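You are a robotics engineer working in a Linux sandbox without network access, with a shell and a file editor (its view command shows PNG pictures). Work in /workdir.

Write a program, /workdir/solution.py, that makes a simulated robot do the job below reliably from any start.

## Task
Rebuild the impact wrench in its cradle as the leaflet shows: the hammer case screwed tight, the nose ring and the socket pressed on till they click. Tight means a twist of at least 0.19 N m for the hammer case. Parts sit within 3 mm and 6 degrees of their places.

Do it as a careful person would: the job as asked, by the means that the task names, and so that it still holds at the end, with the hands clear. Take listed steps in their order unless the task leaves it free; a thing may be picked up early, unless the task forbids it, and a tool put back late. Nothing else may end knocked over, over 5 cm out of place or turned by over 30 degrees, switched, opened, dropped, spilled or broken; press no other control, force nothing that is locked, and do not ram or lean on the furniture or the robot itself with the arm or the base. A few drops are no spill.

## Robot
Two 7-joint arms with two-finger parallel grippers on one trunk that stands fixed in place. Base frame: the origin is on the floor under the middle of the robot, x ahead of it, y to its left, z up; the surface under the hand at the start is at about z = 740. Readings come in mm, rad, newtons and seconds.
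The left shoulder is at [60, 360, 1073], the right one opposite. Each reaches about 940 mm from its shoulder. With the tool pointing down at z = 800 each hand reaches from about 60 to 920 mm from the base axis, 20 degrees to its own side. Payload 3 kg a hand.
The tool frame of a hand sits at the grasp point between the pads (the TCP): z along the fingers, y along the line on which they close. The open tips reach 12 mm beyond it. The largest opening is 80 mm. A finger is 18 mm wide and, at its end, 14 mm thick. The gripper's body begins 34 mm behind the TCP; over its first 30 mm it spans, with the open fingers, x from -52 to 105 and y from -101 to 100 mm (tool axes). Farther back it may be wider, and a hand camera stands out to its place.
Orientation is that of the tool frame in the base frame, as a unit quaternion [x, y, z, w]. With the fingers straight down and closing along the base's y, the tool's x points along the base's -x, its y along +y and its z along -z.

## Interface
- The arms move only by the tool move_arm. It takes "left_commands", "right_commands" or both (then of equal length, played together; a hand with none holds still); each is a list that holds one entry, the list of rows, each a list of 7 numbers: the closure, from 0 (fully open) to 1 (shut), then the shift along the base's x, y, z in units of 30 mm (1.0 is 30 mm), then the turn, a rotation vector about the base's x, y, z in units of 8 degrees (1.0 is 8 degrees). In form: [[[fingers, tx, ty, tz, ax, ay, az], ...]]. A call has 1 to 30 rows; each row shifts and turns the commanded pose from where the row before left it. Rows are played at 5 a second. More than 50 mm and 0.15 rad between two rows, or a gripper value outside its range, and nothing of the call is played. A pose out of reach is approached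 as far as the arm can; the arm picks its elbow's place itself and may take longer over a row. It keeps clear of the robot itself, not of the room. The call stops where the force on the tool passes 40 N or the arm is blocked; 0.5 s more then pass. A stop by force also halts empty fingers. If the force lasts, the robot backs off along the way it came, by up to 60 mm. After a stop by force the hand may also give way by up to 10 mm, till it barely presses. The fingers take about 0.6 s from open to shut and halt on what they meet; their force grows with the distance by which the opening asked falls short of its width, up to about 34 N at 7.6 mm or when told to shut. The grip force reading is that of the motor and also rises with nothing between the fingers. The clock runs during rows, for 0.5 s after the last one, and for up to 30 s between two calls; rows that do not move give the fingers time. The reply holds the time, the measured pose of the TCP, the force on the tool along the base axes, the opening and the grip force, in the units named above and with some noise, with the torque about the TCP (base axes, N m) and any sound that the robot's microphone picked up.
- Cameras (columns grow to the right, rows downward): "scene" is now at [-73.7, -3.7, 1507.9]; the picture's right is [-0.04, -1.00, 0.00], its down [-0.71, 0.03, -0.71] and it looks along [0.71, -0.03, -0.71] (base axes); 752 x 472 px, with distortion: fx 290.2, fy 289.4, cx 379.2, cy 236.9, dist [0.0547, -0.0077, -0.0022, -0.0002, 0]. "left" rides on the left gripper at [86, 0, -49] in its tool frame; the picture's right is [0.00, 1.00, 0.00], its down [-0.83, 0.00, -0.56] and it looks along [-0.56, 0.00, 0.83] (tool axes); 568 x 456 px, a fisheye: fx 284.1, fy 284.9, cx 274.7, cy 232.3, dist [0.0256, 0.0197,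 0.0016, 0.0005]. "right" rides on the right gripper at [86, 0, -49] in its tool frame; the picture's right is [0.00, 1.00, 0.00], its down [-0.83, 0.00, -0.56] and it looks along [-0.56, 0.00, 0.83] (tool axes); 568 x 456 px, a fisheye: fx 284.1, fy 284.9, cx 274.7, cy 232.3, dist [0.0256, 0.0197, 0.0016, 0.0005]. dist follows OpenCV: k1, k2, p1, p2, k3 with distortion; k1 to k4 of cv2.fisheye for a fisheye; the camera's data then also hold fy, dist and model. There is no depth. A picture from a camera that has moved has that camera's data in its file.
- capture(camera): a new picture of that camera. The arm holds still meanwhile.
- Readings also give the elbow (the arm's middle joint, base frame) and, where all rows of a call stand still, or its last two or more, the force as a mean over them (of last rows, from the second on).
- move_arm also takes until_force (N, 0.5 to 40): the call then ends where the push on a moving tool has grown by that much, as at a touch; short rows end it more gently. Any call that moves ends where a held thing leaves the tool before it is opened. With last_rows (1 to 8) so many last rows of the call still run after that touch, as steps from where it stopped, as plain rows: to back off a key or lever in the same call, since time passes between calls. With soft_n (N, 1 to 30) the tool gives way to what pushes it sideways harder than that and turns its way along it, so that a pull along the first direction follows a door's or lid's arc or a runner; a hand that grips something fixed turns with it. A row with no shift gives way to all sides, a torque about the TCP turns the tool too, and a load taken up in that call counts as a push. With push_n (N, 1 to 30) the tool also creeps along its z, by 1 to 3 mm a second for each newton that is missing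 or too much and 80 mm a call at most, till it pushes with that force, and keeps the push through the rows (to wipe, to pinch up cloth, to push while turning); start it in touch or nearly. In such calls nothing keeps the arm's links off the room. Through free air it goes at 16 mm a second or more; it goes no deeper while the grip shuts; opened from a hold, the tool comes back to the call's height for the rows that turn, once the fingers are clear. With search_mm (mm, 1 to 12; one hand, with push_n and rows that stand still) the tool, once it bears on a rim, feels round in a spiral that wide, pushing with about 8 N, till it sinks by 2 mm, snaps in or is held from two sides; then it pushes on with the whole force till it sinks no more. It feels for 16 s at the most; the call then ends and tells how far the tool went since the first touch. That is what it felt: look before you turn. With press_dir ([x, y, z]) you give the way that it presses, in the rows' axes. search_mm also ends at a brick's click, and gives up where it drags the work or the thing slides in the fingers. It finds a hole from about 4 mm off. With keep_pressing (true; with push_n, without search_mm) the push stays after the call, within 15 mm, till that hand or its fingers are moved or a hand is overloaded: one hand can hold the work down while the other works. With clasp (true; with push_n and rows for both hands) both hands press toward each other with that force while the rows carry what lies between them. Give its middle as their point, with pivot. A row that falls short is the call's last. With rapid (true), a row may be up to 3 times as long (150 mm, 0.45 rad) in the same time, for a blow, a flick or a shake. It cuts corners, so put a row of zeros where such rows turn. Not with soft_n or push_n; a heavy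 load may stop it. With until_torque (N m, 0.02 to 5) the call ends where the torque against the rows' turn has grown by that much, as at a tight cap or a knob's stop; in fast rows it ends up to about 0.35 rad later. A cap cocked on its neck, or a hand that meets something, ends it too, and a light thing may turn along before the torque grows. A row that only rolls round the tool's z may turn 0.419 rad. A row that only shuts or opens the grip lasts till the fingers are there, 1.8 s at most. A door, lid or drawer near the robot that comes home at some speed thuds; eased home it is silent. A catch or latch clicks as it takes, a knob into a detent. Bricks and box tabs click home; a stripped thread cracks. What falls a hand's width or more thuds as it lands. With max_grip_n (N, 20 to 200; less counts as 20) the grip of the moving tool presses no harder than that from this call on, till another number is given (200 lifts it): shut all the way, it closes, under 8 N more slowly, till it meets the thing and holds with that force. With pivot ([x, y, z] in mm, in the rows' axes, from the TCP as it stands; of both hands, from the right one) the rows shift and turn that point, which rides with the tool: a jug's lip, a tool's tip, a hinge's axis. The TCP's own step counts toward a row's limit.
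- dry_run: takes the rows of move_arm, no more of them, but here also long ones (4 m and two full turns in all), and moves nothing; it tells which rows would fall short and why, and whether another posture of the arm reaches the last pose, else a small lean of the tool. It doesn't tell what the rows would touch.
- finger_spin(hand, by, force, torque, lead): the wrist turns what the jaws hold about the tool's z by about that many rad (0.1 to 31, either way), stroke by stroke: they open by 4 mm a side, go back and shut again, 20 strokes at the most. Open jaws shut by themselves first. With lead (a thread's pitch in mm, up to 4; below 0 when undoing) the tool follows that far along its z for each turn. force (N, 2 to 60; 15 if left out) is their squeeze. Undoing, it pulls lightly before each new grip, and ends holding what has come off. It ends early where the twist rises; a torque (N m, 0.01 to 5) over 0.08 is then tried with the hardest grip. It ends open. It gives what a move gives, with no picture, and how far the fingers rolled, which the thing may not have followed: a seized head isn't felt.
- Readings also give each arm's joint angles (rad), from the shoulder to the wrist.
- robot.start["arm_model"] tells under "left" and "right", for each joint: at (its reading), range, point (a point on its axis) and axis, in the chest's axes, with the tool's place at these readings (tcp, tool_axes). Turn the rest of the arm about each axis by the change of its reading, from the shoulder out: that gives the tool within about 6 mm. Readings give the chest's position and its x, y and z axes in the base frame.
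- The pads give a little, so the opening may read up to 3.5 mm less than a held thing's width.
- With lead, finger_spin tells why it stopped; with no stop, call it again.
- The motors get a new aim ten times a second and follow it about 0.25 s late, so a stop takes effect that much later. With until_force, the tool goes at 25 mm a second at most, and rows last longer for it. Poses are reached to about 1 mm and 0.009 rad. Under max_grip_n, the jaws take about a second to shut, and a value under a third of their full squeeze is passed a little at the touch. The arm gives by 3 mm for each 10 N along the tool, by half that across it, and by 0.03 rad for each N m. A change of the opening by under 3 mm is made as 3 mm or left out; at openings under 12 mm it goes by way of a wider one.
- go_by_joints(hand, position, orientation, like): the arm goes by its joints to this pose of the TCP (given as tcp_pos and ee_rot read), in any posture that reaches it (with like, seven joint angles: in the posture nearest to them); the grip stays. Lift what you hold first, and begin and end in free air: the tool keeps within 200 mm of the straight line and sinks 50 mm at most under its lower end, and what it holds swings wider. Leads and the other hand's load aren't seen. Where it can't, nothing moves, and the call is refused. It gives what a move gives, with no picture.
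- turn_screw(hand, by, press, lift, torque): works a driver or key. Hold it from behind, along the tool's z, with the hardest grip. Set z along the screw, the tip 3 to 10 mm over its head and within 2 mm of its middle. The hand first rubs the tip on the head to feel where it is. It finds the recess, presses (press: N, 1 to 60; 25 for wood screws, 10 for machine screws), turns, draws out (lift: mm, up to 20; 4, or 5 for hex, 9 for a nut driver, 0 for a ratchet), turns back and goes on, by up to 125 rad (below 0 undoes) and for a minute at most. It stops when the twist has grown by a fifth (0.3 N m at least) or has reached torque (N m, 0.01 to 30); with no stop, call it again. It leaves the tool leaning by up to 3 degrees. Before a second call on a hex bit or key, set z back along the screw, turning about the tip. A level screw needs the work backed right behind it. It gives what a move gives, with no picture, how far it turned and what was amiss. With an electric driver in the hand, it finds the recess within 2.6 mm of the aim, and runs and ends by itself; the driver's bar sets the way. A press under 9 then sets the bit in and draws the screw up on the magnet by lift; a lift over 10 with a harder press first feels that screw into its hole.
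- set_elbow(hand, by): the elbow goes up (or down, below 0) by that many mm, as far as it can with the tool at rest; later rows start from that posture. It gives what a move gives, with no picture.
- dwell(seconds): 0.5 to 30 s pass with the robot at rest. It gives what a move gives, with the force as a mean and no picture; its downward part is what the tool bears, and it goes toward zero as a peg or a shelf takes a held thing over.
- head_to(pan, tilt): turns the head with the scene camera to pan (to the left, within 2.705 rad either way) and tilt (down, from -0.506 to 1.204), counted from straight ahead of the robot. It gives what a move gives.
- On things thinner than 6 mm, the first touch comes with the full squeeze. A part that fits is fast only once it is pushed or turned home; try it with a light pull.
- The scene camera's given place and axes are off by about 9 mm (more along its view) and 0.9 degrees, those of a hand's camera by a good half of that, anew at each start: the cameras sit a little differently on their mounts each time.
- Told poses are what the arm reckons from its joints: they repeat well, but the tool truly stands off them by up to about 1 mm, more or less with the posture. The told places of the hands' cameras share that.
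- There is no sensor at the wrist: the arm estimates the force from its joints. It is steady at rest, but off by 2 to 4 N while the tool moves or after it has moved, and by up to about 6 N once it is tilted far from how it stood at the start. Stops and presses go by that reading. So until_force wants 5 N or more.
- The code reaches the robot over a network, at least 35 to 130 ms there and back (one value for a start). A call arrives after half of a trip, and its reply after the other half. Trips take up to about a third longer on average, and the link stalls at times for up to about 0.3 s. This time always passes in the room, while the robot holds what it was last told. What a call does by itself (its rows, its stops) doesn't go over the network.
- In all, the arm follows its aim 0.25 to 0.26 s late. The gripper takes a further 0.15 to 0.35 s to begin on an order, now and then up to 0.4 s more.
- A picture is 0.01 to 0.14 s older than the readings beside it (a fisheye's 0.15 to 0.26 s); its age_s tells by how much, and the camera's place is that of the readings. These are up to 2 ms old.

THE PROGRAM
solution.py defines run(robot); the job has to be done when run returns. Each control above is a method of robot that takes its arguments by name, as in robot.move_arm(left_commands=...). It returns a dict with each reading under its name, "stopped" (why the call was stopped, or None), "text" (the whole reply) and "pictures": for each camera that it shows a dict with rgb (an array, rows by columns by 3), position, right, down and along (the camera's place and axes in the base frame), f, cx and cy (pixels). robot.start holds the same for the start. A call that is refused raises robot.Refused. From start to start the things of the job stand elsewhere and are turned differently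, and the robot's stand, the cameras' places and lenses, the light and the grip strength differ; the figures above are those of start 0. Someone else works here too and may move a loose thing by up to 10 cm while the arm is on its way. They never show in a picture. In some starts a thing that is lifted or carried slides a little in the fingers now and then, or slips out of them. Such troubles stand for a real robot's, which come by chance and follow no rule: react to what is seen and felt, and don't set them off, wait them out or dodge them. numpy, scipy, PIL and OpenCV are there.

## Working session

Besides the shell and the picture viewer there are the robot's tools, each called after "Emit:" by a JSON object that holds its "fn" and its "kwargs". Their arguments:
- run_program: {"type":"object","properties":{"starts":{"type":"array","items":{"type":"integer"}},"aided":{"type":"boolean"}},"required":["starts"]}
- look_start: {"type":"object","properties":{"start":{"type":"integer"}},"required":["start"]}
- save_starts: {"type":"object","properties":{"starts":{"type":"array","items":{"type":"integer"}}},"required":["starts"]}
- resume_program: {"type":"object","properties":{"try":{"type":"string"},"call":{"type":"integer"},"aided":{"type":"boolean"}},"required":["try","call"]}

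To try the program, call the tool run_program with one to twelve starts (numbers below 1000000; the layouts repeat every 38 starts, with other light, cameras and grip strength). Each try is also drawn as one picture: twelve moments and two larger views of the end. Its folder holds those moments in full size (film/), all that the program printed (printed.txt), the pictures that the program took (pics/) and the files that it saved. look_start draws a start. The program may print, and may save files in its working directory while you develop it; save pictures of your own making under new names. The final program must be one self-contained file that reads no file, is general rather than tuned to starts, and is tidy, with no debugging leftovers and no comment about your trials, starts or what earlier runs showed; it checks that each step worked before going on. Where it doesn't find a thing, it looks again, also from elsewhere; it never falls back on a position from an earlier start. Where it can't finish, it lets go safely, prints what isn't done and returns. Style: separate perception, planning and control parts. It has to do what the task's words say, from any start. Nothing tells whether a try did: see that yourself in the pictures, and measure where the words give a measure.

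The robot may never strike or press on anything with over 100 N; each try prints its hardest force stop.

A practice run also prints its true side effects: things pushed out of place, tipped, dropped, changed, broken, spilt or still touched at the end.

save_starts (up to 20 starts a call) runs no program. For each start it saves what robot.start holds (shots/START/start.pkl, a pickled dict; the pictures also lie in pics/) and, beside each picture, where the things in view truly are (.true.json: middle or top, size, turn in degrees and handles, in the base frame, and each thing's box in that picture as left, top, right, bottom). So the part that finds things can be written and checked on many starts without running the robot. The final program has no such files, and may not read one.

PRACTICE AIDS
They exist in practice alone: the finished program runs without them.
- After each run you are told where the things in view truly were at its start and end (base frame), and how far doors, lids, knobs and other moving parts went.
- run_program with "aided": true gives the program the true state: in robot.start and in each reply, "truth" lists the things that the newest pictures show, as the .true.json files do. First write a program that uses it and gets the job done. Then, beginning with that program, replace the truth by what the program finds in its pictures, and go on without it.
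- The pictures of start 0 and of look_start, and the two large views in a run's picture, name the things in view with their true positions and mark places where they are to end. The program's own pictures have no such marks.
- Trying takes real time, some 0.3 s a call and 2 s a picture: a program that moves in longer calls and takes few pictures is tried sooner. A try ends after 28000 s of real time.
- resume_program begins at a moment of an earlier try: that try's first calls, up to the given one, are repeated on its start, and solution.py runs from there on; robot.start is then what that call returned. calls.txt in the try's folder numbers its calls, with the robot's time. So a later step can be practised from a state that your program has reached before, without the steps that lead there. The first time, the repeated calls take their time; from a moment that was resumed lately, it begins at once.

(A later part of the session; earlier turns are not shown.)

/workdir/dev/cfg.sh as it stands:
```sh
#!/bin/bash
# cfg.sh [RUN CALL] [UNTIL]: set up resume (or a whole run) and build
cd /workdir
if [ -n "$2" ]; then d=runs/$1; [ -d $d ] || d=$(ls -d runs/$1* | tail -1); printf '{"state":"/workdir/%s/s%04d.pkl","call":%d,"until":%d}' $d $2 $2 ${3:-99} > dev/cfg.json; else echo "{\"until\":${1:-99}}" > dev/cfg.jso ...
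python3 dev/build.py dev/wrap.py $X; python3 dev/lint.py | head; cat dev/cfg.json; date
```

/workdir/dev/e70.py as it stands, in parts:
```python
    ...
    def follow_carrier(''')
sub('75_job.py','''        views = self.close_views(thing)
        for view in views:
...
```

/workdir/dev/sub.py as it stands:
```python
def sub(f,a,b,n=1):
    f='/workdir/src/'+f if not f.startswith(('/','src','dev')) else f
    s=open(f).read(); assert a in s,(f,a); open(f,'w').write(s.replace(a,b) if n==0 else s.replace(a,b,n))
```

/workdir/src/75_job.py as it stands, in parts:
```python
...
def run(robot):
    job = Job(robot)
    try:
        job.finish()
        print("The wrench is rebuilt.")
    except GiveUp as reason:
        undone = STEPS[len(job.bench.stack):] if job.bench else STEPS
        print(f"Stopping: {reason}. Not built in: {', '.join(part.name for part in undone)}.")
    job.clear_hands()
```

```bash
cd /workdir && cat src/40_search.py src/45_scene.py
```

```text
# ======================================================================
# Perception: searching for a part
# ======================================================================

class Patch:
    """The edges that a view shows around a point, at 1 pixel a mm, sorted by their direction."""

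    DIRECTIONS = 12

    def __init__(self, view, middle, half):
        ahead = unit(middle - view.eye)
        across = unit(np.cross(ahead, view.camera.R[:, 1]))
        self.frame = Pose(np.array([across, np.cross(ahead, across), ahead]).T, view.eye)
        self.depth, self.half = np.linalg.norm(middle - view.eye), half
        u, v = np.meshgrid(*[np.arange(-half, half + 1.0)] * 2)
        pixels = view.project(self.frame(np.dstack([u, v, np.full(u.shape, self.depth)])))
        image = sample(view.smooth, pixels, cv2.INTER_CUBIC)
        dx, dy = (cv2.Sobel(image, -1, *order) / 8 for order in ((1, 0), (0, 1)))
        xx, xy, yy = (dx * dx).mean(-1), (dx * dy).mean(-1), (dy * dy).mean(-1)
        angle = 0.5 * np.arctan2(2 * xy, xx - yy)
        slope = np.sqrt(xx + yy)
        step, grid = np.dstack([np.cos(angle), np.sin(angle)]), np.dstack([u, v]) + half
        crest = (slope >= sample(slope, grid + step)) & (slope >= sample(slope, grid - step))
        contrast = slope / (image.mean(-1) + 25)
        clear = crest * view.framed(pixels) * contrast / (contrast + 0.05)
        layers = []
        for k in range(self.DIRECTIONS):
            layer = (255 * clear * np.cos(angle - k * np.pi / self.DIRECTIONS) ** 12).astype(np.uint8)
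            layers.append(cv2.GaussianBlur(cv2.dilate(layer, np.ones((3, 3), np.uint8)), (0, 0), 1.1))
        self.layers = np.array(layers)

    def project(self, points):
        q = self.frame.local(points)
        return q[..., :2] * self.depth / q[..., 2:] + self.half

    def votes(self, points, tangents, span):
        """How well (0 to 255) each set of edge points meets edges, for shifts of -span to span pixels in twos."""
        pixels = self.project(points)
        along = self.project(points + tangents) - pixels
        angle = np.arctan2(along[..., 0], -along[..., 1])
        layer = np.rint(angle * self.DIRECTIONS / np.pi).astype(int) % self.DIRECTIONS
        windows = sliding_window_view(self.layers, (2 * span + 1,) * 2, (1, 2))[..., ::2, ::2]
        corner = np.clip(np.rint(pixels).astype(int) - span, 0, windows.shape[1] - 1)
        sums = [windows[layer[lot], corner[lot, :, 1], corner[lot, :, 0]].sum(1, dtype=np.uint16)
                for lot in (slice(first, first + 64) for first in range(0, len(points), 64))]
        return np.concatenate(sums) // points.shape[1]


@lru_cache(maxsize=None)
def aspect(shape, slant, bearing, count=56):
    """Evenly spread edge points (from the middle) and tangents, as seen from one direction."""
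    sight = turn(UP, bearing) @ turn((0, 1, 0), slant) @ UP
    points, tangents = shape.outline(shape.middle + 280 * sight, 0.8)
    seen_length = np.cumsum(np.linalg.norm(np.cross(tangents, sight), axis=1))
    chosen = np.searchsorted(seen_length, (np.arange(count) + 0.5) / count * seen_length[-1])
    return np.array([points[chosen] - shape.middle, tangents[chosen]]) @ turn(UP, bearing)


@lru_cache(maxsize=None)
def attitudes(part, tumbled):
    """The ways in which a part may be turned at rest; a tumbled one may also be upside down."""
    shape = part.shape
    tilts = [0, 8, 15, 22, 29] + [tilt + more for tilt in part.lying_tilts for more in (-10, 0, 11)]
    if tumbled:
        tilts += [40, 52] + [tilt + more for tilt in part.lying_tilts for more in (-23, 23)]
        tilts += [180, 170, 160, 150] * (not part.two_way)
    spacing, found = np.clip(260 / shape.radius, 6, 12), []
    for tilt in tilts:
        rolls = np.arange(0, shape.period or 1, 20) if part is not ANVIL or not 60 < tilt < 120 else [0]
        ways = np.linspace(0, 360, max(1, round(360 * np.sin(np.radians(tilt)) / spacing)), endpoint=False)
        found += [turn(UP, way) @ turn((0, 1, 0), tilt) @ turn(UP, roll) for way in ways for roll in rolls]
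    return np.array(found)


def rough_poses(views, shape, turns, middles, shifts, count=3):
    """The likeliest poses among the turns, each with its middle moved by one of the shifts.

    The first three differ in their axes, further ones in their axes or their places.
    """
    axes, span = turns[:, :, 2], 2 * int(0.45 * np.linalg.norm(shifts, axis=1).max() + 1.5)
    half = int(1.1 * shape.radius + np.linalg.norm(middles - middles.mean(0), axis=1).max() / 2) + span + 6
    total = np.zeros((len(turns), len(shifts)), np.uint16)
    for view in views:
        patch = Patch(view, middles.mean(0), half)
        sight = unit(view.eye - middles)
        own = np.einsum("nij,ni->nj", turns, sight)
        slants = 6 * np.rint(np.degrees(np.arccos(own[:, 2])) / 6).astype(int)
        bearings = 10 * np.rint(np.degrees(np.arctan2(own[:, 1], own[:, 0])) / 10).astype(int) % (shape.period or 10)
        edges = np.array([aspect(shape, *key) for key in zip(slants.tolist(), bearings.tolist())])
        side = unit(np.cross(axes, sight))
        frames = np.stack([np.cross(side, axes), side, axes], 1)
        votes = patch.votes(edges[:, 0] @ frames + middles[:, None], edges[:, 1] @ frames, span)
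        cell = np.clip(np.rint((patch.project(middles.mean(0) + shifts) - patch.half + span) / 2), 0, span).astype(int)
        total += votes[:, cell[:, 1], cell[:, 0]]
    best, fresh, found = total.max(1), np.ones(len(turns), bool), []
    for rank in range(count):
        k = np.argmax(best * (fresh | (rank > 2)))
        shift, alike = shifts[total[k].argmax()], axes @ axes[k] > 0.97
        pose = Pose(turns[k], middles[k] + shift - turns[k] @ shape.middle)
        found.append(Fit(pose, best[k] / (255 * len(views) * shape.clarity)))
        total[np.ix_(alike, np.linalg.norm(shifts - shift, axis=1) < 4)] = 0
        best[alike], fresh[alike] = total[alike].max(1), False
    return found


def resting_poses(views, shape, turns, around, lows, reach, count=3):
    """Rough poses with the middle within reach (mm) of around and the lowest point at one of the lows."""
    drops = -((shape.skin - shape.middle) @ turns[:, 2].T).min(0)
    middles = np.c_[np.tile(around[:2], (len(turns), 1)), np.mean(lows) + drops]
    steps = np.arange(-reach, reach + 0.1, 1.5)
    shifts = np.stack(np.meshgrid(steps, steps, lows - np.mean(lows)), -1).reshape(-1, 3)
    return rough_poses(views, shape, turns, middles, shifts, count)


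def tones(rgb):
    """Brightness, warmth and yellowness, each on a log scale."""
    r, g, b = np.moveaxis(np.log(np.maximum(rgb, 0) + 6), -1, 0)
    return np.stack([(r + g + b) / 3, r - b, g - (r + b) / 2], -1)


def tone_match(views, part, pose, screens=()):
    """How well (0 to 1) the colour inside the part's outline suits the part."""
    shape, seen = part.shape, [np.zeros((0, 3))]
    middle, spread = pose(shape.middle), np.linspace(-1.3, 1.3, 32) * shape.radius
    for view in views:
        ahead = unit(middle - view.eye)
        across = unit(np.cross(ahead, view.camera.R[:, 1]))
        grid = spread[:, None, None] * across + spread[:, None] * np.cross(ahead, across)
        points = middle + ahead * shape.radius + grid.reshape(-1, 3)
        points = points[shape.hides(pose.local(points), pose.local(view.eye), -0.8) & view.shows(points)]
        if screens and len(points):
            along = points[:, None] + unit(view.eye - points)[:, None] * np.arange(2.2 * shape.radius, 0, -1.5)[:, None]
            inside = shape.distance(pose.local(along.reshape(-1, 3))).reshape(len(points), -1) < 0.5
            points = along[np.arange(len(points)), inside.argmax(1)]
            points = points[~screened(view, points, screens)]
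        if len(points):
            seen.append(tones(sample(view.smooth, view.project(points)[None]))[0] - view.table_tone)
    seen = np.vstack(seen)
    if not len(seen):
        return 0.0
    off = part.tone_gap(np.median(seen, 0), (0.5, 0.3, 0.12), 0.3)
    return float(np.exp(-0.5 * max(off - 1.3, 0) ** 2))


def credit(views, part, pose):
    """How believable (0 to 1) a pose is by the part's colour, its way up and its depth in the table."""
    sunk = TABLE - pose(part.shape.skin)[:, 2].min()
    upturned = pose.tilt > 130 and not part.two_way
    return tone_match(views, part, pose) * np.clip(1.5 - sunk / 4, 0, 1) * (0.85 if upturned else 1)


def apart(part, pose, solids):
    """How believable (0 to 1) a pose is by how much of the part would be inside these solids."""
    points = pose(part.shape.skin)
    inside = np.any([shape.distance(place.local(points)) < -1.5 for shape, place in solids], 0)
    return float(np.clip(2 - 10 * inside.mean(), 0.3, 1))


def best_views(views, point, size, count=5):
    """The nearest views that show all within size (mm) of the point."""
    around = point + size * np.array([[0, 0, 0], [1, 0, 0], [-1, 0, 0], [0, 1, 0], [0, -1, 0]])
    showing = [view for view in views if view.shows(around).all() and np.linalg.norm(view.eye - point) < 450]
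    return sorted(showing, key=lambda view: np.linalg.norm(view.eye - point))[:count]


def match_part(views, part, around, lows, tumbled, screens, count=3):
    """A few fits of a part whose middle is near around; their scores include the colour."""
    fits, reach = [], 12 if part.shape.radius < 40 else 21
    for rough in resting_poses(views, part.shape, attitudes(part, tumbled), around, lows, reach, count):
        if rough.score * tone_match(views, part, rough.pose) > 0.2:
            fit = fit_pose(views, part.shape, rough.pose, (3, 3, 3), (8, 8, 8), screens=screens,
                           reaches=(4, 3, 2, 1.5, 1.5), step=2.0)
            fits.append(Fit(fit.pose, fit.score * credit(views, part, fit.pose)))
    return fits
# ======================================================================
# Perception: the bench as a whole
# ======================================================================

@dataclass(eq=False)
class Thing:
    """A part and where it is. If it is held, then that is in the tool's frame, and width is the gap of the fingers."""
    part: Part
    pose: Pose
    score: float = 1.0
    width: float = None

    def __post_init__(self):
        self.width = self.width or self.part.waist[0]

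    @property
    def middle(self):
        return self.pose(self.part.shape.middle)

    @property
    def solid(self):
        return self.part.shape, self.pose

    @property
    def upturned(self):
        return Thing(self.part, self.pose @ Pose(turn((1, 0, 0), 180), self.part.shape.height * UP), self.score)

    def overlaps(self, other):
        inside = self.part.shape.distance(self.pose.local(other.pose(other.part.shape.skin))) < 1.0
        between = np.linalg.norm(self.middle - other.middle)
        return inside.mean() > 0.15 or between < 0.6 * max(self.part.shape.radius, other.part.shape.radius)


def red_middle(views):
    """Roughly the middle of the red wrench, or None."""
    middles = []
    for view in views:
        r, g, b = np.moveaxis(view.smooth + 4, -1, 0)
        rays = view.rays(np.argwhere((r > 2.1 * g) & (g < 1.13 * b) & (r > 45))[:, ::-1]) @ view.camera.R.T
        rays = rays[rays[:, 2] < -0.2]
        points = view.eye + rays * (TABLE + RIM_HEIGHT - view.eye[2]) / rays[:, 2:]
        points = points[np.linalg.norm(points[:, :2], axis=1) < 1100]
        if len(points) > 400:
            middles.append(np.median(points, 0))
    return np.mean(middles, 0) if middles else None


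def find_housing(views, red):
    """The fit of the housing's bore; the cradle's long sides tell how it is turned."""
    around = red - RED_FROM_BORE * level(0)
    near = best_views(views, around, 10)
    if len(near) < 2:
        return Fit(Pose(), 0.0)
    lows = TABLE + RIM_HEIGHT + HOUSING.skin[:, 2].min() + np.array([-1.0, 0.0, 1.0])
    rough = resting_poses(near, HOUSING, np.eye(3)[None], around, lows, 39, 1)[0]
    bore = fit_pose(near, HOUSING, rough.pose, (3, 3, 3), (0.01, 0.01, 0.01))
    plates = [fit_pose(near, BASE_PLATE, Pose(turn(UP, yaw), bore.pose.p), (0.1, 1, 0.3), (0.01, 0.01, 2),
                       reaches=(5, 3, 1.5), step=5) for yaw in range(-18, 19, 2)]
    return Fit(Pose(max(plates, key=lambda fit: fit.score).pose.R, bore.pose.p), bore.score)


class Chart:
    """The tones that several views show on a level plane, on a grid of 2 mm."""

    def __init__(self, views, box, height, screens=()):
        x, y = np.meshgrid(np.arange(box[0], box[1], 2.0), np.arange(box[2], box[3], 2.0), indexing="ij")
        self.points = np.dstack([x, y, np.full(x.shape, height)])
        layers = []
        for view in views:
            layer = tones(sample(view.smooth, view.project(self.points))) - view.table_tone
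            seen = np.linalg.norm(self.points - view.eye, axis=-1) < 400
            seen[seen] = view.shows(self.points[seen])
            seen[seen] = ~screened(view, self.points[seen], screens, 4)
            layer[~seen] = np.nan
            layers.append(layer)
        self.layers = np.array(layers)
        self.count = np.isfinite(self.layers[..., 0]).sum(0)
        self.tone = self.median(self.layers)

    def median(self, layers):
        """The median over the views that show a cell, 0 where none does."""
        index = (np.maximum(self.count - 1, 0) // 2).reshape(1, *self.count.shape, *[1] * (layers.ndim - 3))
        return np.nan_to_num(np.take_along_axis(np.sort(layers, 0), index, 0)[0])

    def at(self, image, points):
        """The values of a map on this grid at some points, 0 beyond its border."""
        return sample(np.pad(image.astype(np.float32), 1), (points[..., 1::-1] - self.points[0, 0, 1::-1]) / 2 + 1)

    def under(self, shape, pose, margin):
        """The cells that a solid covers."""
        cells = np.rint((pose(shape.fine_skin)[:, :2] - self.points[0, 0, :2]) / 2).astype(int)
        cells = cells[((cells >= 0) & (cells < self.count.shape)).all(1)]
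        cover = np.zeros(self.count.shape, np.uint8)
        cover[cells[:, 0], cells[:, 1]] = 1
        return cv2.dilate(cover, disc(margin / 2)) > 0

    def table_tone(self):
        """The commonest tone, which is the table's."""
        seen = self.tone[self.count > 1]
        return np.median(seen[seen[:, 0] < np.percentile(seen[:, 0], 75)], 0)


TONE_SPREAD = np.array([0.3, 0.13, 0.06])


def half_chart(views, housing, side):
    """A chart of one half of the bench, at about the height of its board."""
    x, y, _ = housing.p
    return Chart(views, (x - 180, x + 335, *sorted(y + SIDES[side] * np.array([20, 560]))), TABLE + 6)


def find_board(views, chart, shape):
    """The fit of a parts board, which is paler and warmer than the table."""
    pale = (chart.tone[..., 0] > 0.22) & (chart.tone[..., 1] > 0.08)
    cover = cv2.blur(pale.astype(np.float32), (105, 125), borderType=cv2.BORDER_CONSTANT)
    middle = chart.points[np.unravel_index(cover.argmax(), cover.shape)]
    starts = [Pose(turn(UP, yaw), (*middle[:2], TABLE)) for yaw in (-10, -5, 0, 5, 10)]
    return max((fit_pose(views, shape, start, (20, 20, 0.1), (0.01, 0.01, 5), reaches=(12, 9, 6, 3, 1.5), step=8)
                for start in starts), key=lambda fit: fit.score)


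def find_leaflet(charts, housing):
    """The pose of the leaflet's stand, from the line where the table's tone gives way to paper."""
    def foot(x, yaw):
        line = np.array([x, housing.p[1], TABLE]) + np.arange(-400, 400, 4)[:, None] * level(yaw + 90)
        beside = line + np.array([3, 6, 9, -3, -6, -9])[:, None, None] * level(yaw)
        steps = sum(chart.at(paper, beside) for chart, paper in zip(charts, papers))
        contrast = np.convolve(np.sum(steps[:3] - steps[3:], 0) - 1, np.ones(LEAFLET_WIDTH // 4), "same")
        return Fit(Pose(turn(UP, yaw) @ turn((0, 1, 0), -LEAFLET_SLOPE), line[50 + contrast[50:-50].argmax()]),
                   contrast[50:-50].max())

    papers = [(chart.tone[..., 0] > 0.25) & (chart.tone[..., 1] < 0.08) for chart in charts]
    feet = [foot(housing.p[0] + x, yaw) for x, yaw in product(range(200, 340, 3), range(-24, 25, 2))]
    return max(feet, key=lambda fit: fit.score).pose


def oddness(chart, grounds, solids):
    """For each cell, how unlike the bare table, board or cradle it looks; 0 under the known solids."""
    covered = np.any([chart.under(*solid, 7) for solid in solids], 0)
    off = np.linalg.norm(chart.layers / TONE_SPREAD, axis=-1)
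    for ground in grounds:
        on = chart.under(*ground, 0)
        if np.sum(on & ~covered & (chart.count > 1)) > 200:
            tone = np.median(chart.tone[on & ~covered & (chart.count > 1)], 0)
            own, on = np.linalg.norm((chart.layers - tone) / TONE_SPREAD, axis=-1), on.astype(np.uint8)
            off = np.where(cv2.erode(on, disc(2)), own, np.where(cv2.dilate(on, disc(2)), np.minimum(off, own), off))
    glitter = chart.median(np.abs(chart.layers[..., 0] - chart.tone[..., 0])) / 0.2
    return (np.clip(chart.median(off) + glitter - 1.0, 0, 2.5) * (chart.count > 1) * ~covered).astype(np.float32)


def find_parts(views, chart, odd, wanted, tumbled, wrench):
    """The wanted parts at the odd places of the chart. Shiny ones may not show their own colours there."""
    def coloured(part):
        return np.minimum(odd, 1) * (part.tone_gap(chart.tone, (0.6, 0.35, 0.14)) < 1.6)

    def stark(_):
        return np.clip(odd - 1.2, 0, 1)

    def doubtful():
        return Counter(wanted) - Counter(thing.part for thing in choose_things(guesses, wanted) if thing.score > 0.42)

    guesses = []
    for likeness in (coloured, stark):
        weights, left = {part: likeness(part) for part in doubtful()}, odd.copy()
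        for thing in choose_things(guesses, wanted):
            left[chart.under(*thing.solid, 8) & (thing.score > 0.42)] = 0
        for _ in range(45):
            blurred = cv2.GaussianBlur(left, (0, 0), 2.5)
            if blurred.max() < 0.3 or not doubtful():
                break
            spot, here = chart.points[np.unravel_index(blurred.argmax(), blurred.shape)], []
            for part, weight in weights.items():
                around = gather(chart.points, weight * (left > 0), spot, part.shape.radius)
                here += [] if around is None else guess_part(views, part, around, tumbled, wrench)
            guesses += here
            left[np.linalg.norm(chart.points - spot, axis=-1) < 14] = 0
            best = max(here, key=lambda thing: thing.score, default=None)
            if best and best.score > 0.38:
                left[chart.under(*best.solid, 8 + 0.2 * best.part.shape.height)] = 0
    return choose_things(guesses, wanted)


def guess_part(views, part, around, tumbled, wrench):
    """A list of the best fit, if there is one, of a part that lies around a point beside the wrench (solids)."""
    near, lows = best_views(views, around, 0.5 * part.shape.radius), TABLE + np.arange(0, 19, 1.5)
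    fits = match_part(near, part, around, lows, tumbled, wrench) if len(near) > 1 else []
    things = [Thing(part, fit.pose, fit.score * apart(part, fit.pose, wrench)) for fit in fits]
    return [thing for thing in sorted(things, key=lambda thing: thing.score)[-1:]
            if np.linalg.norm((thing.middle - wrench[0][1].p)[:2]) > 35]


def gather(points, weights, spot, radius):
    """The middle of the weights near the spot, or None if they are too few for a thing of this size."""
    for size in (1.7, 1.25, 1.1):
        near = weights * (np.linalg.norm(points - spot, axis=-1) < size * radius)
        if 4 * near.sum() < 0.2 * radius ** 2:
            return None
        spot = np.tensordot(near, points, 2) / near.sum()
    return spot


def choose_things(guesses, wanted):
    """The best guesses that do not overlap, no more of a kind than are wanted."""
    chosen = []
    for guess in sorted(guesses, key=lambda thing: -thing.score):
        room = wanted.count(guess.part) - sum(thing.part is guess.part for thing in chosen)
        if guess.score > 0.28 and room > 0 and not any(guess.overlaps(thing) for thing in chosen):
            chosen.append(guess)
    return chosen
```

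```bash
cd /workdir && cat src/48_close.py src/49_bench.py src/70_survey.py; cat dev/build.py
```

```text
# ======================================================================
# Perception: close looks
# ======================================================================

class Group:
    """The edges of several solids that some views can show, as one shape."""

    def __init__(self, solids, views):
        self.middle, self.clarity = solids[0][1].p, 1.0
        self.eyes = np.array([view.eye for view in views])
        self.edges = [np.vstack(list(self._open_edges(solids, eye))) for eye in self.eyes]

    @staticmethod
    def _open_edges(solids, eye):
        for shape, pose in solids:
            points, tangents = shape.outline(pose.local(eye), 1.5)
            points, seen = pose(points), np.ones(len(points), bool)
            for other, place in solids:
                if place is not pose:
                    seen &= ~other.hides(place.local(points), place.local(eye), 0.3)
            yield np.c_[points, tangents @ pose.R.T][seen]

    def outline(self, eye, step):
        return np.hsplit(self.edges[np.linalg.norm(self.eyes - eye, axis=1).argmin()], 2)


def register(view, solids, screens):
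    """Shifts a view so that it shows the solids where they are known to be."""
    group = Group(solids, [view])
    fit = fit_pose([view], group, Pose(), (2, 2, 0.15), (0.001,) * 3, swing(UP, group.middle - view.eye), screens,
                   reaches=(4, 3, 2, 1.5))
    view.shift(-fit.pose.p)
    return fit.score


def slide_of(views, solids, screens):
    """How far some solids have slid on the table; not at all, unless the views plainly show them elsewhere."""
    def attempt(x, y):
        return fit_pose(views, group, Pose().shifted((x, y, 0)), (4, 4, 0.1), (0.001,) * 3, screens=screens)

    group = Group(solids, views)
    if views and attempt(0, 0).score < 0.26:
        best = max((attempt(x, y) for x, y in product(range(-36, 37, 4), repeat=2)), key=lambda fit: fit.score)
        if best.score > 0.36:
            return best.pose.p * (1, 1, 0)
    return np.zeros(3)


def refit(views, thing, screens, shift=(3, 3, 3), twist=(8, 8, 8)):
    """The thing as new views show it near where it was."""
    fit = fit_pose(views, thing.part.shape, thing.pose, shift, twist, screens=screens)
    return Thing(thing.part, fit.pose, fit.score)


def outline_score(views, thing, screens):
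    """The share of a thing's edges that the views show, where edges that fall together count once."""
    shape, seen, total = thing.part.shape, 0.0, 1e-6
    for view in views:
        points, pixels, normals = visible_edges(view, shape, thing.pose, 1.0, screens)
        if len(points):
            gaps, clear = view.edge_offsets(pixels, normals, 1.5)
            weights = 1 / np.exp(-cdist(pixels, pixels, "sqeuclidean") / 4).sum(1)
            seen, total = seen + weights @ (clear * np.exp(-(gaps / 0.9) ** 2)), total + weights.sum()
    return seen / total / shape.clarity


def support(thing, solids):
    """How believable (0 to 1) a pose is by the gaps between the thing's two halves and what they could rest on."""
    points = thing.pose(thing.part.shape.skin)
    gaps = np.min([points[:, 2] - TABLE] + [shape.distance(pose.local(points)) for shape, pose in solids], 0)
    along = (points - thing.middle) @ level(heading(thing.pose.axis))
    return float(np.clip(1.1 - max(gaps[along > -3].min(), gaps[along < 3].min()) / 15, 0.8, 1))


def recognise(views, thing, least_rise, most_rise, screens):
    """The thing as close views show it, however it is turned; what stands nearly upright stands flat."""
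    if not views:
        return Thing(thing.part, thing.pose, 0.0)
    part = thing.part
    lows = thing.pose(part.shape.skin)[:, 2].min() + np.arange(least_rise, most_rise, 1.5)
    fits = sorted(match_part(views, part, thing.middle, lows, True, screens, 20), key=lambda fit: -fit.score)
    guesses = [refit(views, Thing(part, start.pose), screens) for start in [thing] + fits[:5]]
    guesses += [refit(views, guess.upturned, screens) for guess in guesses if guess.pose.tilt > 130]
    for guess in guesses:
        guess.score = min(guess.score, outline_score(views, guess, screens) + 0.05)
        guess.score *= credit(views, part, guess.pose) * support(guess, screens) * apart(part, guess.pose, screens)
    best = max(guesses, key=lambda guess: guess.score)
    vertical = UP * np.sign(best.pose.axis[2])
    if angle_between(best.pose.axis, vertical) < 1.5 + 30 / part.shape.radius:
        flat = Thing(part, best.pose.turned(swing(best.pose.axis, vertical), best.middle))
        return Thing(part, refit(views, flat, screens, twist=(0.01, 0.01, 8)).pose, best.score)
    return best


def fit_seated(views, part, home, screens):
    """A part as the views show it at its home, where shade may change its colour."""
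    seen = refit(views, Thing(part, home), screens, (part.play, part.play, 0.5), (0.5, 0.5, 3))
    return Thing(part, seen.pose, seen.score * tone_match(views, part, seen.pose, screens) ** 0.4)


def find_on_work(views, part, home, screens):
    """A part as close views show it at its home or askew above it."""
    seated, askew = fit_seated(views, part, home, screens), recognise(views, Thing(part, home), 0, 30, screens)
    return askew if askew.score > seated.score + 0.08 else seated


def is_home(thing, home):
    """Whether a thing sits well within what is asked."""
    part, off = thing.part, thing.middle - home(thing.part.shape.middle)
    tilt = min(thing.pose.tilt, 180 - thing.pose.tilt) if part.two_way else thing.pose.tilt
    turned = part.yaw is not None and abs(wrap(thing.pose.yaw - home.yaw, part.shape.period)) > 5
    return bool(np.linalg.norm(off[:2]) < 1.9 + part.play and abs(off[2]) < 2.5 and tilt < 4.5 and not turned)


def fit_held(views, part, held, screens):
    """A part in the first view's fingers, which centre it between them but may let it slide and swing."""
    def attempt(start, give):
        shift, twist = give * np.array([0.2, 0.08, 0.15]), (0.3, 0.5 * give, 1.5)
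        fit = fit_pose(views, part.shape, start, shift, twist, tool.R, screens)
        gripped = pad_contact(part, fit.pose.inv() @ tool, 11) > 0
        return Thing(part, fit.pose, fit.score * gripped * tone_match(views, part, fit.pose, screens))

    def way(thing):
        return np.linalg.norm(thing.pose(part.shape.coarse_skin) - firm.pose(part.shape.coarse_skin), axis=1).max()

    def close_score(thing):
        fixed = (0.1, 0.1, 0.1)
        return fit_pose(views[:1], part.shape, thing.pose, fixed, fixed, screens=screens, reaches=(1.5,)).score

    def merit(thing):
        return thing.score - min(0.02 * way(thing), 0.08) - 0.04 * max(thing.middle[2] - firm.middle[2], 0)

    tool = views[0].tool
    firm = attempt(tool @ held, 1)
    swung = [tool @ held.turned(turn((0, 1, 0), angle), np.zeros(3)).shifted((0, 0, 8)) for angle in range(-48, 49, 6)]
    slides = np.array([(x, 0, z) for x, z in product(np.arange(-12, 12.1, 1.5), repeat=2)]) @ tool.R.T
    rough = rough_poses(views, part.shape, np.array([pose.R for pose in swung]),
                        np.array([pose(part.shape.middle) for pose in swung]), slides)
    near = [firm.pose.shifted(tool.R @ (x, 0, z)) for x, z in ((0, 0), (2, 0), (-2, 0), (0, 2), (0, -2))]
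    guesses = [firm] + [attempt(start, 4) for start in near + [fit.pose for fit in rough]]
    to_beat = max(close_score(guess) for guess in guesses if way(guess) < 2.5) + 0.04
    return max((guess for guess in guesses if way(guess) < 2.5 or close_score(guess) > to_beat), key=merit)


def fit_square(views, anvil, screens):
    """The anvil, turned and shifted as its square drive shows."""
    starts = [Thing(ANVIL, anvil.pose @ Pose(turn(UP, yaw))) for yaw in range(-40, 41, 10)]
    guesses = [refit(views, start, screens, (0.7, 0.7, 0.3), (0.1, 0.1, 6)) for start in starts]
    return max(guesses, key=lambda guess: guess.score)


def brightness(view, points):
    """The brightness, on a log scale, at a 2-D array of points."""
    return tones(sample(view.smooth, view.project(points), cv2.INTER_CUBIC))[..., 0]


def groove_strength(views, pose):
    """How strongly the socket's side is ringed where the groove near its drive end would be."""
    outward = np.array([level(angle) for angle in range(0, 360, 3)])
    points, ridges = pose(13.4 * outward[:, None] + np.arange(4.5, 15.6, 0.5)[:, None] * UP), [0.0]
    for view in views:
        shade = cv2.blur(brightness(view, points), (1, 5))
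        ridge = (shade - cv2.blur(shade, (9, 1)))[:, 7:-7]
        facing = np.sum(outward @ pose.R.T * unit(view.eye - points[:, 11]), 1) > 0.35
        ridges += list(np.minimum(ridge.std(1), 0.15)[facing & view.shows(points[:, 11])])
    return np.mean(ridges)


def drive_end_first(views, socket):
    """The socket with its axis starting from the drive end."""
    return max(socket, socket.upturned, key=lambda way: groove_strength(views, way.pose))


def square_turn(views, socket):
    """The turn (degrees) of the dark square hole in the socket's underside, and how clear it is (0 to 1)."""
    pose, angles = refit(views, socket, (), (1, 1, 1), (0.1, 0.1, 0.1)).pose, np.radians(np.arange(0, 360, 3))
    circle = np.c_[np.cos(angles), np.sin(angles), 0 * angles]
    points = pose(np.arange(6.5, 8.6, 0.25)[:, None, None] * circle)
    shade = np.mean([sample(view.smooth, view.project(points)).mean((0, 2)) for view in views], 0)
    wave = np.mean(shade * np.exp(4j * angles))
    return np.degrees(np.angle(wave)) / 4, 2 * abs(wave) ** 2 / (shade.var() + 1e-6)
class Bench:
    """What is known: the housing, the fixed things, the loose parts and those built in so far."""

    def __init__(self, housing, boards, leaflet):
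        self.housing, self.boards, self.leaflet = housing, boards, leaflet
        self.wall_y = housing.p[1] - WALL_FROM_BORE
        self.loose, self.stack, self.barred = [], [], []
        self.bare = {}

    @property
    def fixtures(self):
        return [(HOUSING, self.housing), (HANDLE, self.housing), (LEAFLET, self.leaflet)]

    @property
    def grounds(self):
        """What parts may lie on, besides the table."""
        return [(BOARDS[side], pose) for side, pose in self.boards.items()] + [(BASE_PLATE, self.housing)]

    @cached_property
    def ground(self):
        return Relief(self.grounds + self.fixtures, self.wall_y)

    @property
    def work(self):
        """The housing and all that is in it."""
        return [(HOUSING, self.housing)] + [thing.solid for thing in self.stack]

    def relief(self, more=(), but=None):
        solids = [thing.solid for thing in self.loose + self.stack if thing is not but] + list(more)
        return Relief(solids, self.wall_y, self.ground, self.barred)

    def screens(self, thing):
        """The solids that may hide a thing."""
        near = [other.solid for other in self.loose + self.stack
                if other is not thing and np.linalg.norm((other.middle - thing.middle)[:2]) < 130]
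        return near + self.grounds + self.fixtures[:2]

    def neighbours(self, thing):
        """The loose things that may keep the fingers from a thing, the nearest first."""
        gaps = {other: other.part.shape.distance(other.pose.local(thing.pose(thing.part.shape.skin))).min()
                for other in self.loose if other is not thing}
        return [other for other in sorted(gaps, key=gaps.get) if gaps[other] < 50]

    def on_work(self, thing):
        return np.linalg.norm((thing.middle - self.housing.p)[:2]) < 35

    def side_of(self, point):
        return "left" if point[1] > self.housing.p[1] else "right"

    def area(self, side):
        """The box (x from, x to, y from, y to) in which an arm looks for parts."""
        x, y = self.housing.p[:2]
        return (x - 190, x + 330, *sorted([y - 20 * SIDES[side], y + 620 * SIDES[side]]))

    @property
    def next_part(self):
        return STEPS[len(self.stack)]

    @property
    def missing(self):
        """The parts that are neither built in nor known to lie somewhere."""
        return list((Counter(STEPS[len(self.stack):]) - Counter(thing.part for thing in self.loose)).elements())

    def add(self, thing, home, fast):
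        """Counts a thing as built in if it is fast and at home, else as loose. Tells which."""
        done = fast and is_home(thing, home)
        (self.stack if done else self.loose).append(thing)
        return done

    def follow_work(self, views, screens):
        """Corrects the place of the wrench if its cradle has been pushed."""
        slide = slide_of(views, self.work, screens)
        if slide.any():
            self.housing = self.housing.shifted(slide)
            for thing in self.stack:
                thing.pose = thing.pose.shifted(slide)
            vars(self).pop("ground", None)

    def follow_carrier(self, views, planet):
        """Corrects the pose of the carrier, which may have given way to a planet, and of those that it bears."""
        carrier = self.latest(CARRIER.name)
        seen = refit(views, carrier, self.screens(carrier) + [planet.solid], (1, 1, 0.1), (0.1, 0.1, 2))
        motion = seen.pose @ carrier.pose.inv()
        for thing in self.stack[self.stack.index(carrier):] if seen.score > 0.42 else ():
            thing.pose = motion @ thing.pose

    def verify_stack(self, views):
        """Takes the tallest part, and those after it, off the stack if it no longer stands there."""
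        if views and self.stack and not self.latest(CASE.name):
            tallest = max(self.stack, key=lambda thing: thing.pose.p[2] + thing.part.shape.height)
            others = [(HOUSING, self.housing)] + [thing.solid for thing in self.stack if thing is not tallest]
            if refit(views, tallest, others, (0.5, 0.5, 0.5), (0.5, 0.5, 3)).score < 0.25:
                del self.stack[self.stack.index(tallest):]

    def explore(self, side, views, wanted, tumbled):
        """Adds those of the wanted parts that the views show to the loose ones, and notes the bare places."""
        def odd():
            return oddness(chart, self.grounds, self.fixtures + [thing.solid for thing in self.loose + self.stack])

        chart = Chart(views, self.area(side), TABLE + 13, self.work + self.fixtures[1:])
        self.loose += find_parts(views, chart, odd(), wanted, tumbled, self.work + self.fixtures[1:2])
        self.bare[side] = chart.points, (cv2.GaussianBlur(odd(), (0, 0), 2.5) < 0.5) & (chart.count > 1)

    def review(self, side, views):
        """Finds the board anew, forgets the things that are gone from their places and searches for what is missing."""
        board = find_board(views, half_chart(views, self.housing, side), BOARDS[side])
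        if board.score > 0.3:
            self.boards[side] = board.pose
            vars(self).pop("ground", None)
        for thing in list(self.loose):
            near = best_views(views, thing.middle, 0.5 * thing.part.shape.radius)
            if len(near) > 1 and self.side_of(thing.middle) == side:
                self.loose.remove(thing)
                seen = refit(near, thing, ())
                still_there = seen.score * tone_match(near, seen.part, seen.pose) > max(0.36, 0.6 * thing.score)
                if still_there and seen.part in self.missing:
                    self.loose.append(seen)
        self.explore(side, views, self.missing, True)

    def waiting_places(self, arm, thing, relief):
        """Lists of poses in which a part could be put down, the better ones first."""
        shape = thing.part.shape
        for tilt in thing.part.rests + (thing.pose.tilt,):
            radius = shape.radius if tilt else np.linalg.norm(shape.skin[:, :2], axis=1).max()
            for spot in free_spots(arm, *self.bare[arm.side], relief, radius):
                yield rests(arm, thing, spot, tilt)

    def latest(self, name):
        return next((thing for thing in reversed(self.stack) if thing.part.name == name), None)

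    def entry(self, part, home):
        """How far above its home a part is just clear of the work."""
        return max(0.0, -self.relief().gap(home(part.shape.skin), 3))

    def homes(self, part):
        """The poses in which a part is in its place, one for each way that it may be turned."""
        mate = self.latest(part.mate)
        middle = mate.pose(mate.part.shape.height * UP) if mate else self.housing.p
        yaw = self.housing.yaw + (part.yaw or 0)
        if part is PLANET:
            taken = [thing.middle for thing in self.stack if thing.part is PLANET]
            pins = [mate.pose((*pin, mate.part.shape.height)) for pin in PINS]
            middle = max((pin for pin in pins if all(np.linalg.norm((pin - p)[:2]) > 8 for p in taken)),
                         key=lambda pin: pin @ level(yaw))
        elif part in (CAM_SHAFT, SOCKET):
            yaw = mate.pose.yaw
        place = (*middle[:2], self.housing.p[2] + part.seat)
        period = {SOCKET: 90, PLANET: 5}.get(part, part.shape.period or 15)
        return [Pose(turn(UP, yaw + more), place) for more in range(0, 360, period)]
# ======================================================================
# The first look round
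# ======================================================================

# Camera places for the survey of the left half: yaw, lean, x and y from the bore, and the opening.
SURVEY = [(0, 0, -175, 135, 10), (0, 0, -175, 400, 80), (-90, 0, -105, 500, 45), (-90, 0, -25, 330, 80),
          (-90, 0, 95, 480, 10), (-70, 10, 125, 300, 45), (0, 15, 35, 400, 80), (0, 20, 75, 135, 80),
          (50, 0, 25, 150, 45), (70, 0, -115, 150, 80)]
CLOSE_SURVEY = [(0, 0, -150, 60, 80), (-60, 0, -20, 170, 80)]
ASIDES = [(0, 0, 0), (-30, 25, 0), (20, -20, -15)]


def survey_pose(side, bore, stop):
    yaw, lean, x, y, _ = stop
    return camera_at((bore[0] + x, bore[1] + y * SIDES[side], TABLE + 230), yaw * SIDES[side], lean)


def find_wrench(arms, pictures):
    """Roughly the middle of the red wrench, from the first pictures or else from other places."""
    red = red_middle([View(pictures[arm.side], 80, NOMINAL_MOUNT) for arm in arms])
    for x, y in ((480, 170), (640, 200), (480, 380)):
        if red is None:
            move_together(arms, [camera_at((x, y * SIDES[arm.side], TABLE + 330)) for arm in arms], still=5)
            red = red_middle([arm.look() for arm in arms])
    if red is None:
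        raise GiveUp("the wrench is not to be found")
    return red


def take_survey(arms, bore):
    """For each side, the pictures from the survey's places."""
    views = {arm.side: [] for arm in arms}
    for stop in SURVEY:
        for arm in arms:
            arm.set_opening(stop[-1])
        move_together(arms, [survey_pose(arm.side, bore, stop) for arm in arms], still=5)
        for arm in arms:
            views[arm.side].append(arm.look())
    return views


def adjust_arm(arm, views, red):
    """Learns the arm's camera and the table from its views. Returns the housing as this arm sees it."""
    x, y = int(red[0]), sorted(int(red[1]) + SIDES[arm.side] * dy for dy in (-50, 550))
    arm.align_readings(views)
    found = calibrate(views, (x - 250, x + 230, *y), TABLE)
    if found is None:
        raise Mishap(f"the {arm.side} camera could not be calibrated")
    arm.mount, table = found
    arm.shift_frame((TABLE - table) * UP, views)
    arm.table_tone = Chart(views, (x - 240, x + 160, *y), TABLE).table_tone()
    for view in views:
        view.table_tone = arm.table_tone
    housing = find_housing(views, red)
    if housing.score < 0.25:
        raise Mishap(f"the {arm.side} camera does not show the housing")
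    return housing.pose


def furnished_bench(views, housing):
    """The bench with its boards and its leaflet."""
    charts = {side: half_chart(views[side], housing, side) for side in SIDES}
    boards = {side: find_board(views[side], charts[side], BOARDS[side]).pose for side in SIDES}
    return Bench(housing, boards, find_leaflet(list(charts.values()), housing))


def map_bench(arms, views, red):
    """Finds the housing, the boards, the leaflet and the parts, in one frame for both arms."""
    seen = [adjust_arm(arm, views[arm.side], red) for arm in arms]
    housing = Pose(turn(UP, np.mean([pose.yaw for pose in seen])), np.mean([pose.p for pose in seen], 0))
    if np.linalg.norm(seen[0].p - seen[1].p) > 6:
        raise Mishap("the two hands see the housing in different places")
    for arm, pose in zip(arms, seen):
        arm.shift_frame((housing.p - pose.p) * (1, 1, 0), views[arm.side])
    bench, first_hammer_part = furnished_bench(views, housing), STEPS.index(SEAT)
    bench.explore("left", views["left"], STEPS[:first_hammer_part], False)
    bench.explore("right", views["right"], STEPS[first_hammer_part:], False)
    return bench


def survey(arms, pictures):
    """The bench, looked over again from a little aside if the pictures do not tell enough."""
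    red = find_wrench(arms, pictures)
    for aside in ASIDES:
        try:
            return map_bench(arms, take_survey(arms, red - RED_FROM_BORE * level(0) + aside), red)
        except (Mishap, ValueError) as mishap:
            print(f"Looking again: {mishap}.")
    raise GiveUp("the bench could not be made out")
import glob,sys
def text(extra=()):
    return '\n\n'.join(open(f).read() for f in sorted(glob.glob('/workdir/src/*.py'))+list(extra))
def load():
    import types
    m=types.ModuleType('sol'); sys.modules['sol']=m
    for f in sorted(glob.glob('/workdir/src/*.py')): exec(compile(open(f).read(),f,'exec'),m.__dict__)
    return m
if __name__=='__main__':
    open('/workdir/solution.py','w').write(text(sys.argv[1:]))
```

```bash
cd /workdir && python3 - <<'E'
import sys; sys.path.insert(0,'dev')
from sub import sub
sub('75_job.py','''    except GiveUp as reason:
        undone''','''    except (GiveUp, Mishap) as reason:
        undone''')
E
dev/cfg.sh | grep -v attr
```

```text
{"until":99}
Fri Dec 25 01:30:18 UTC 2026
```

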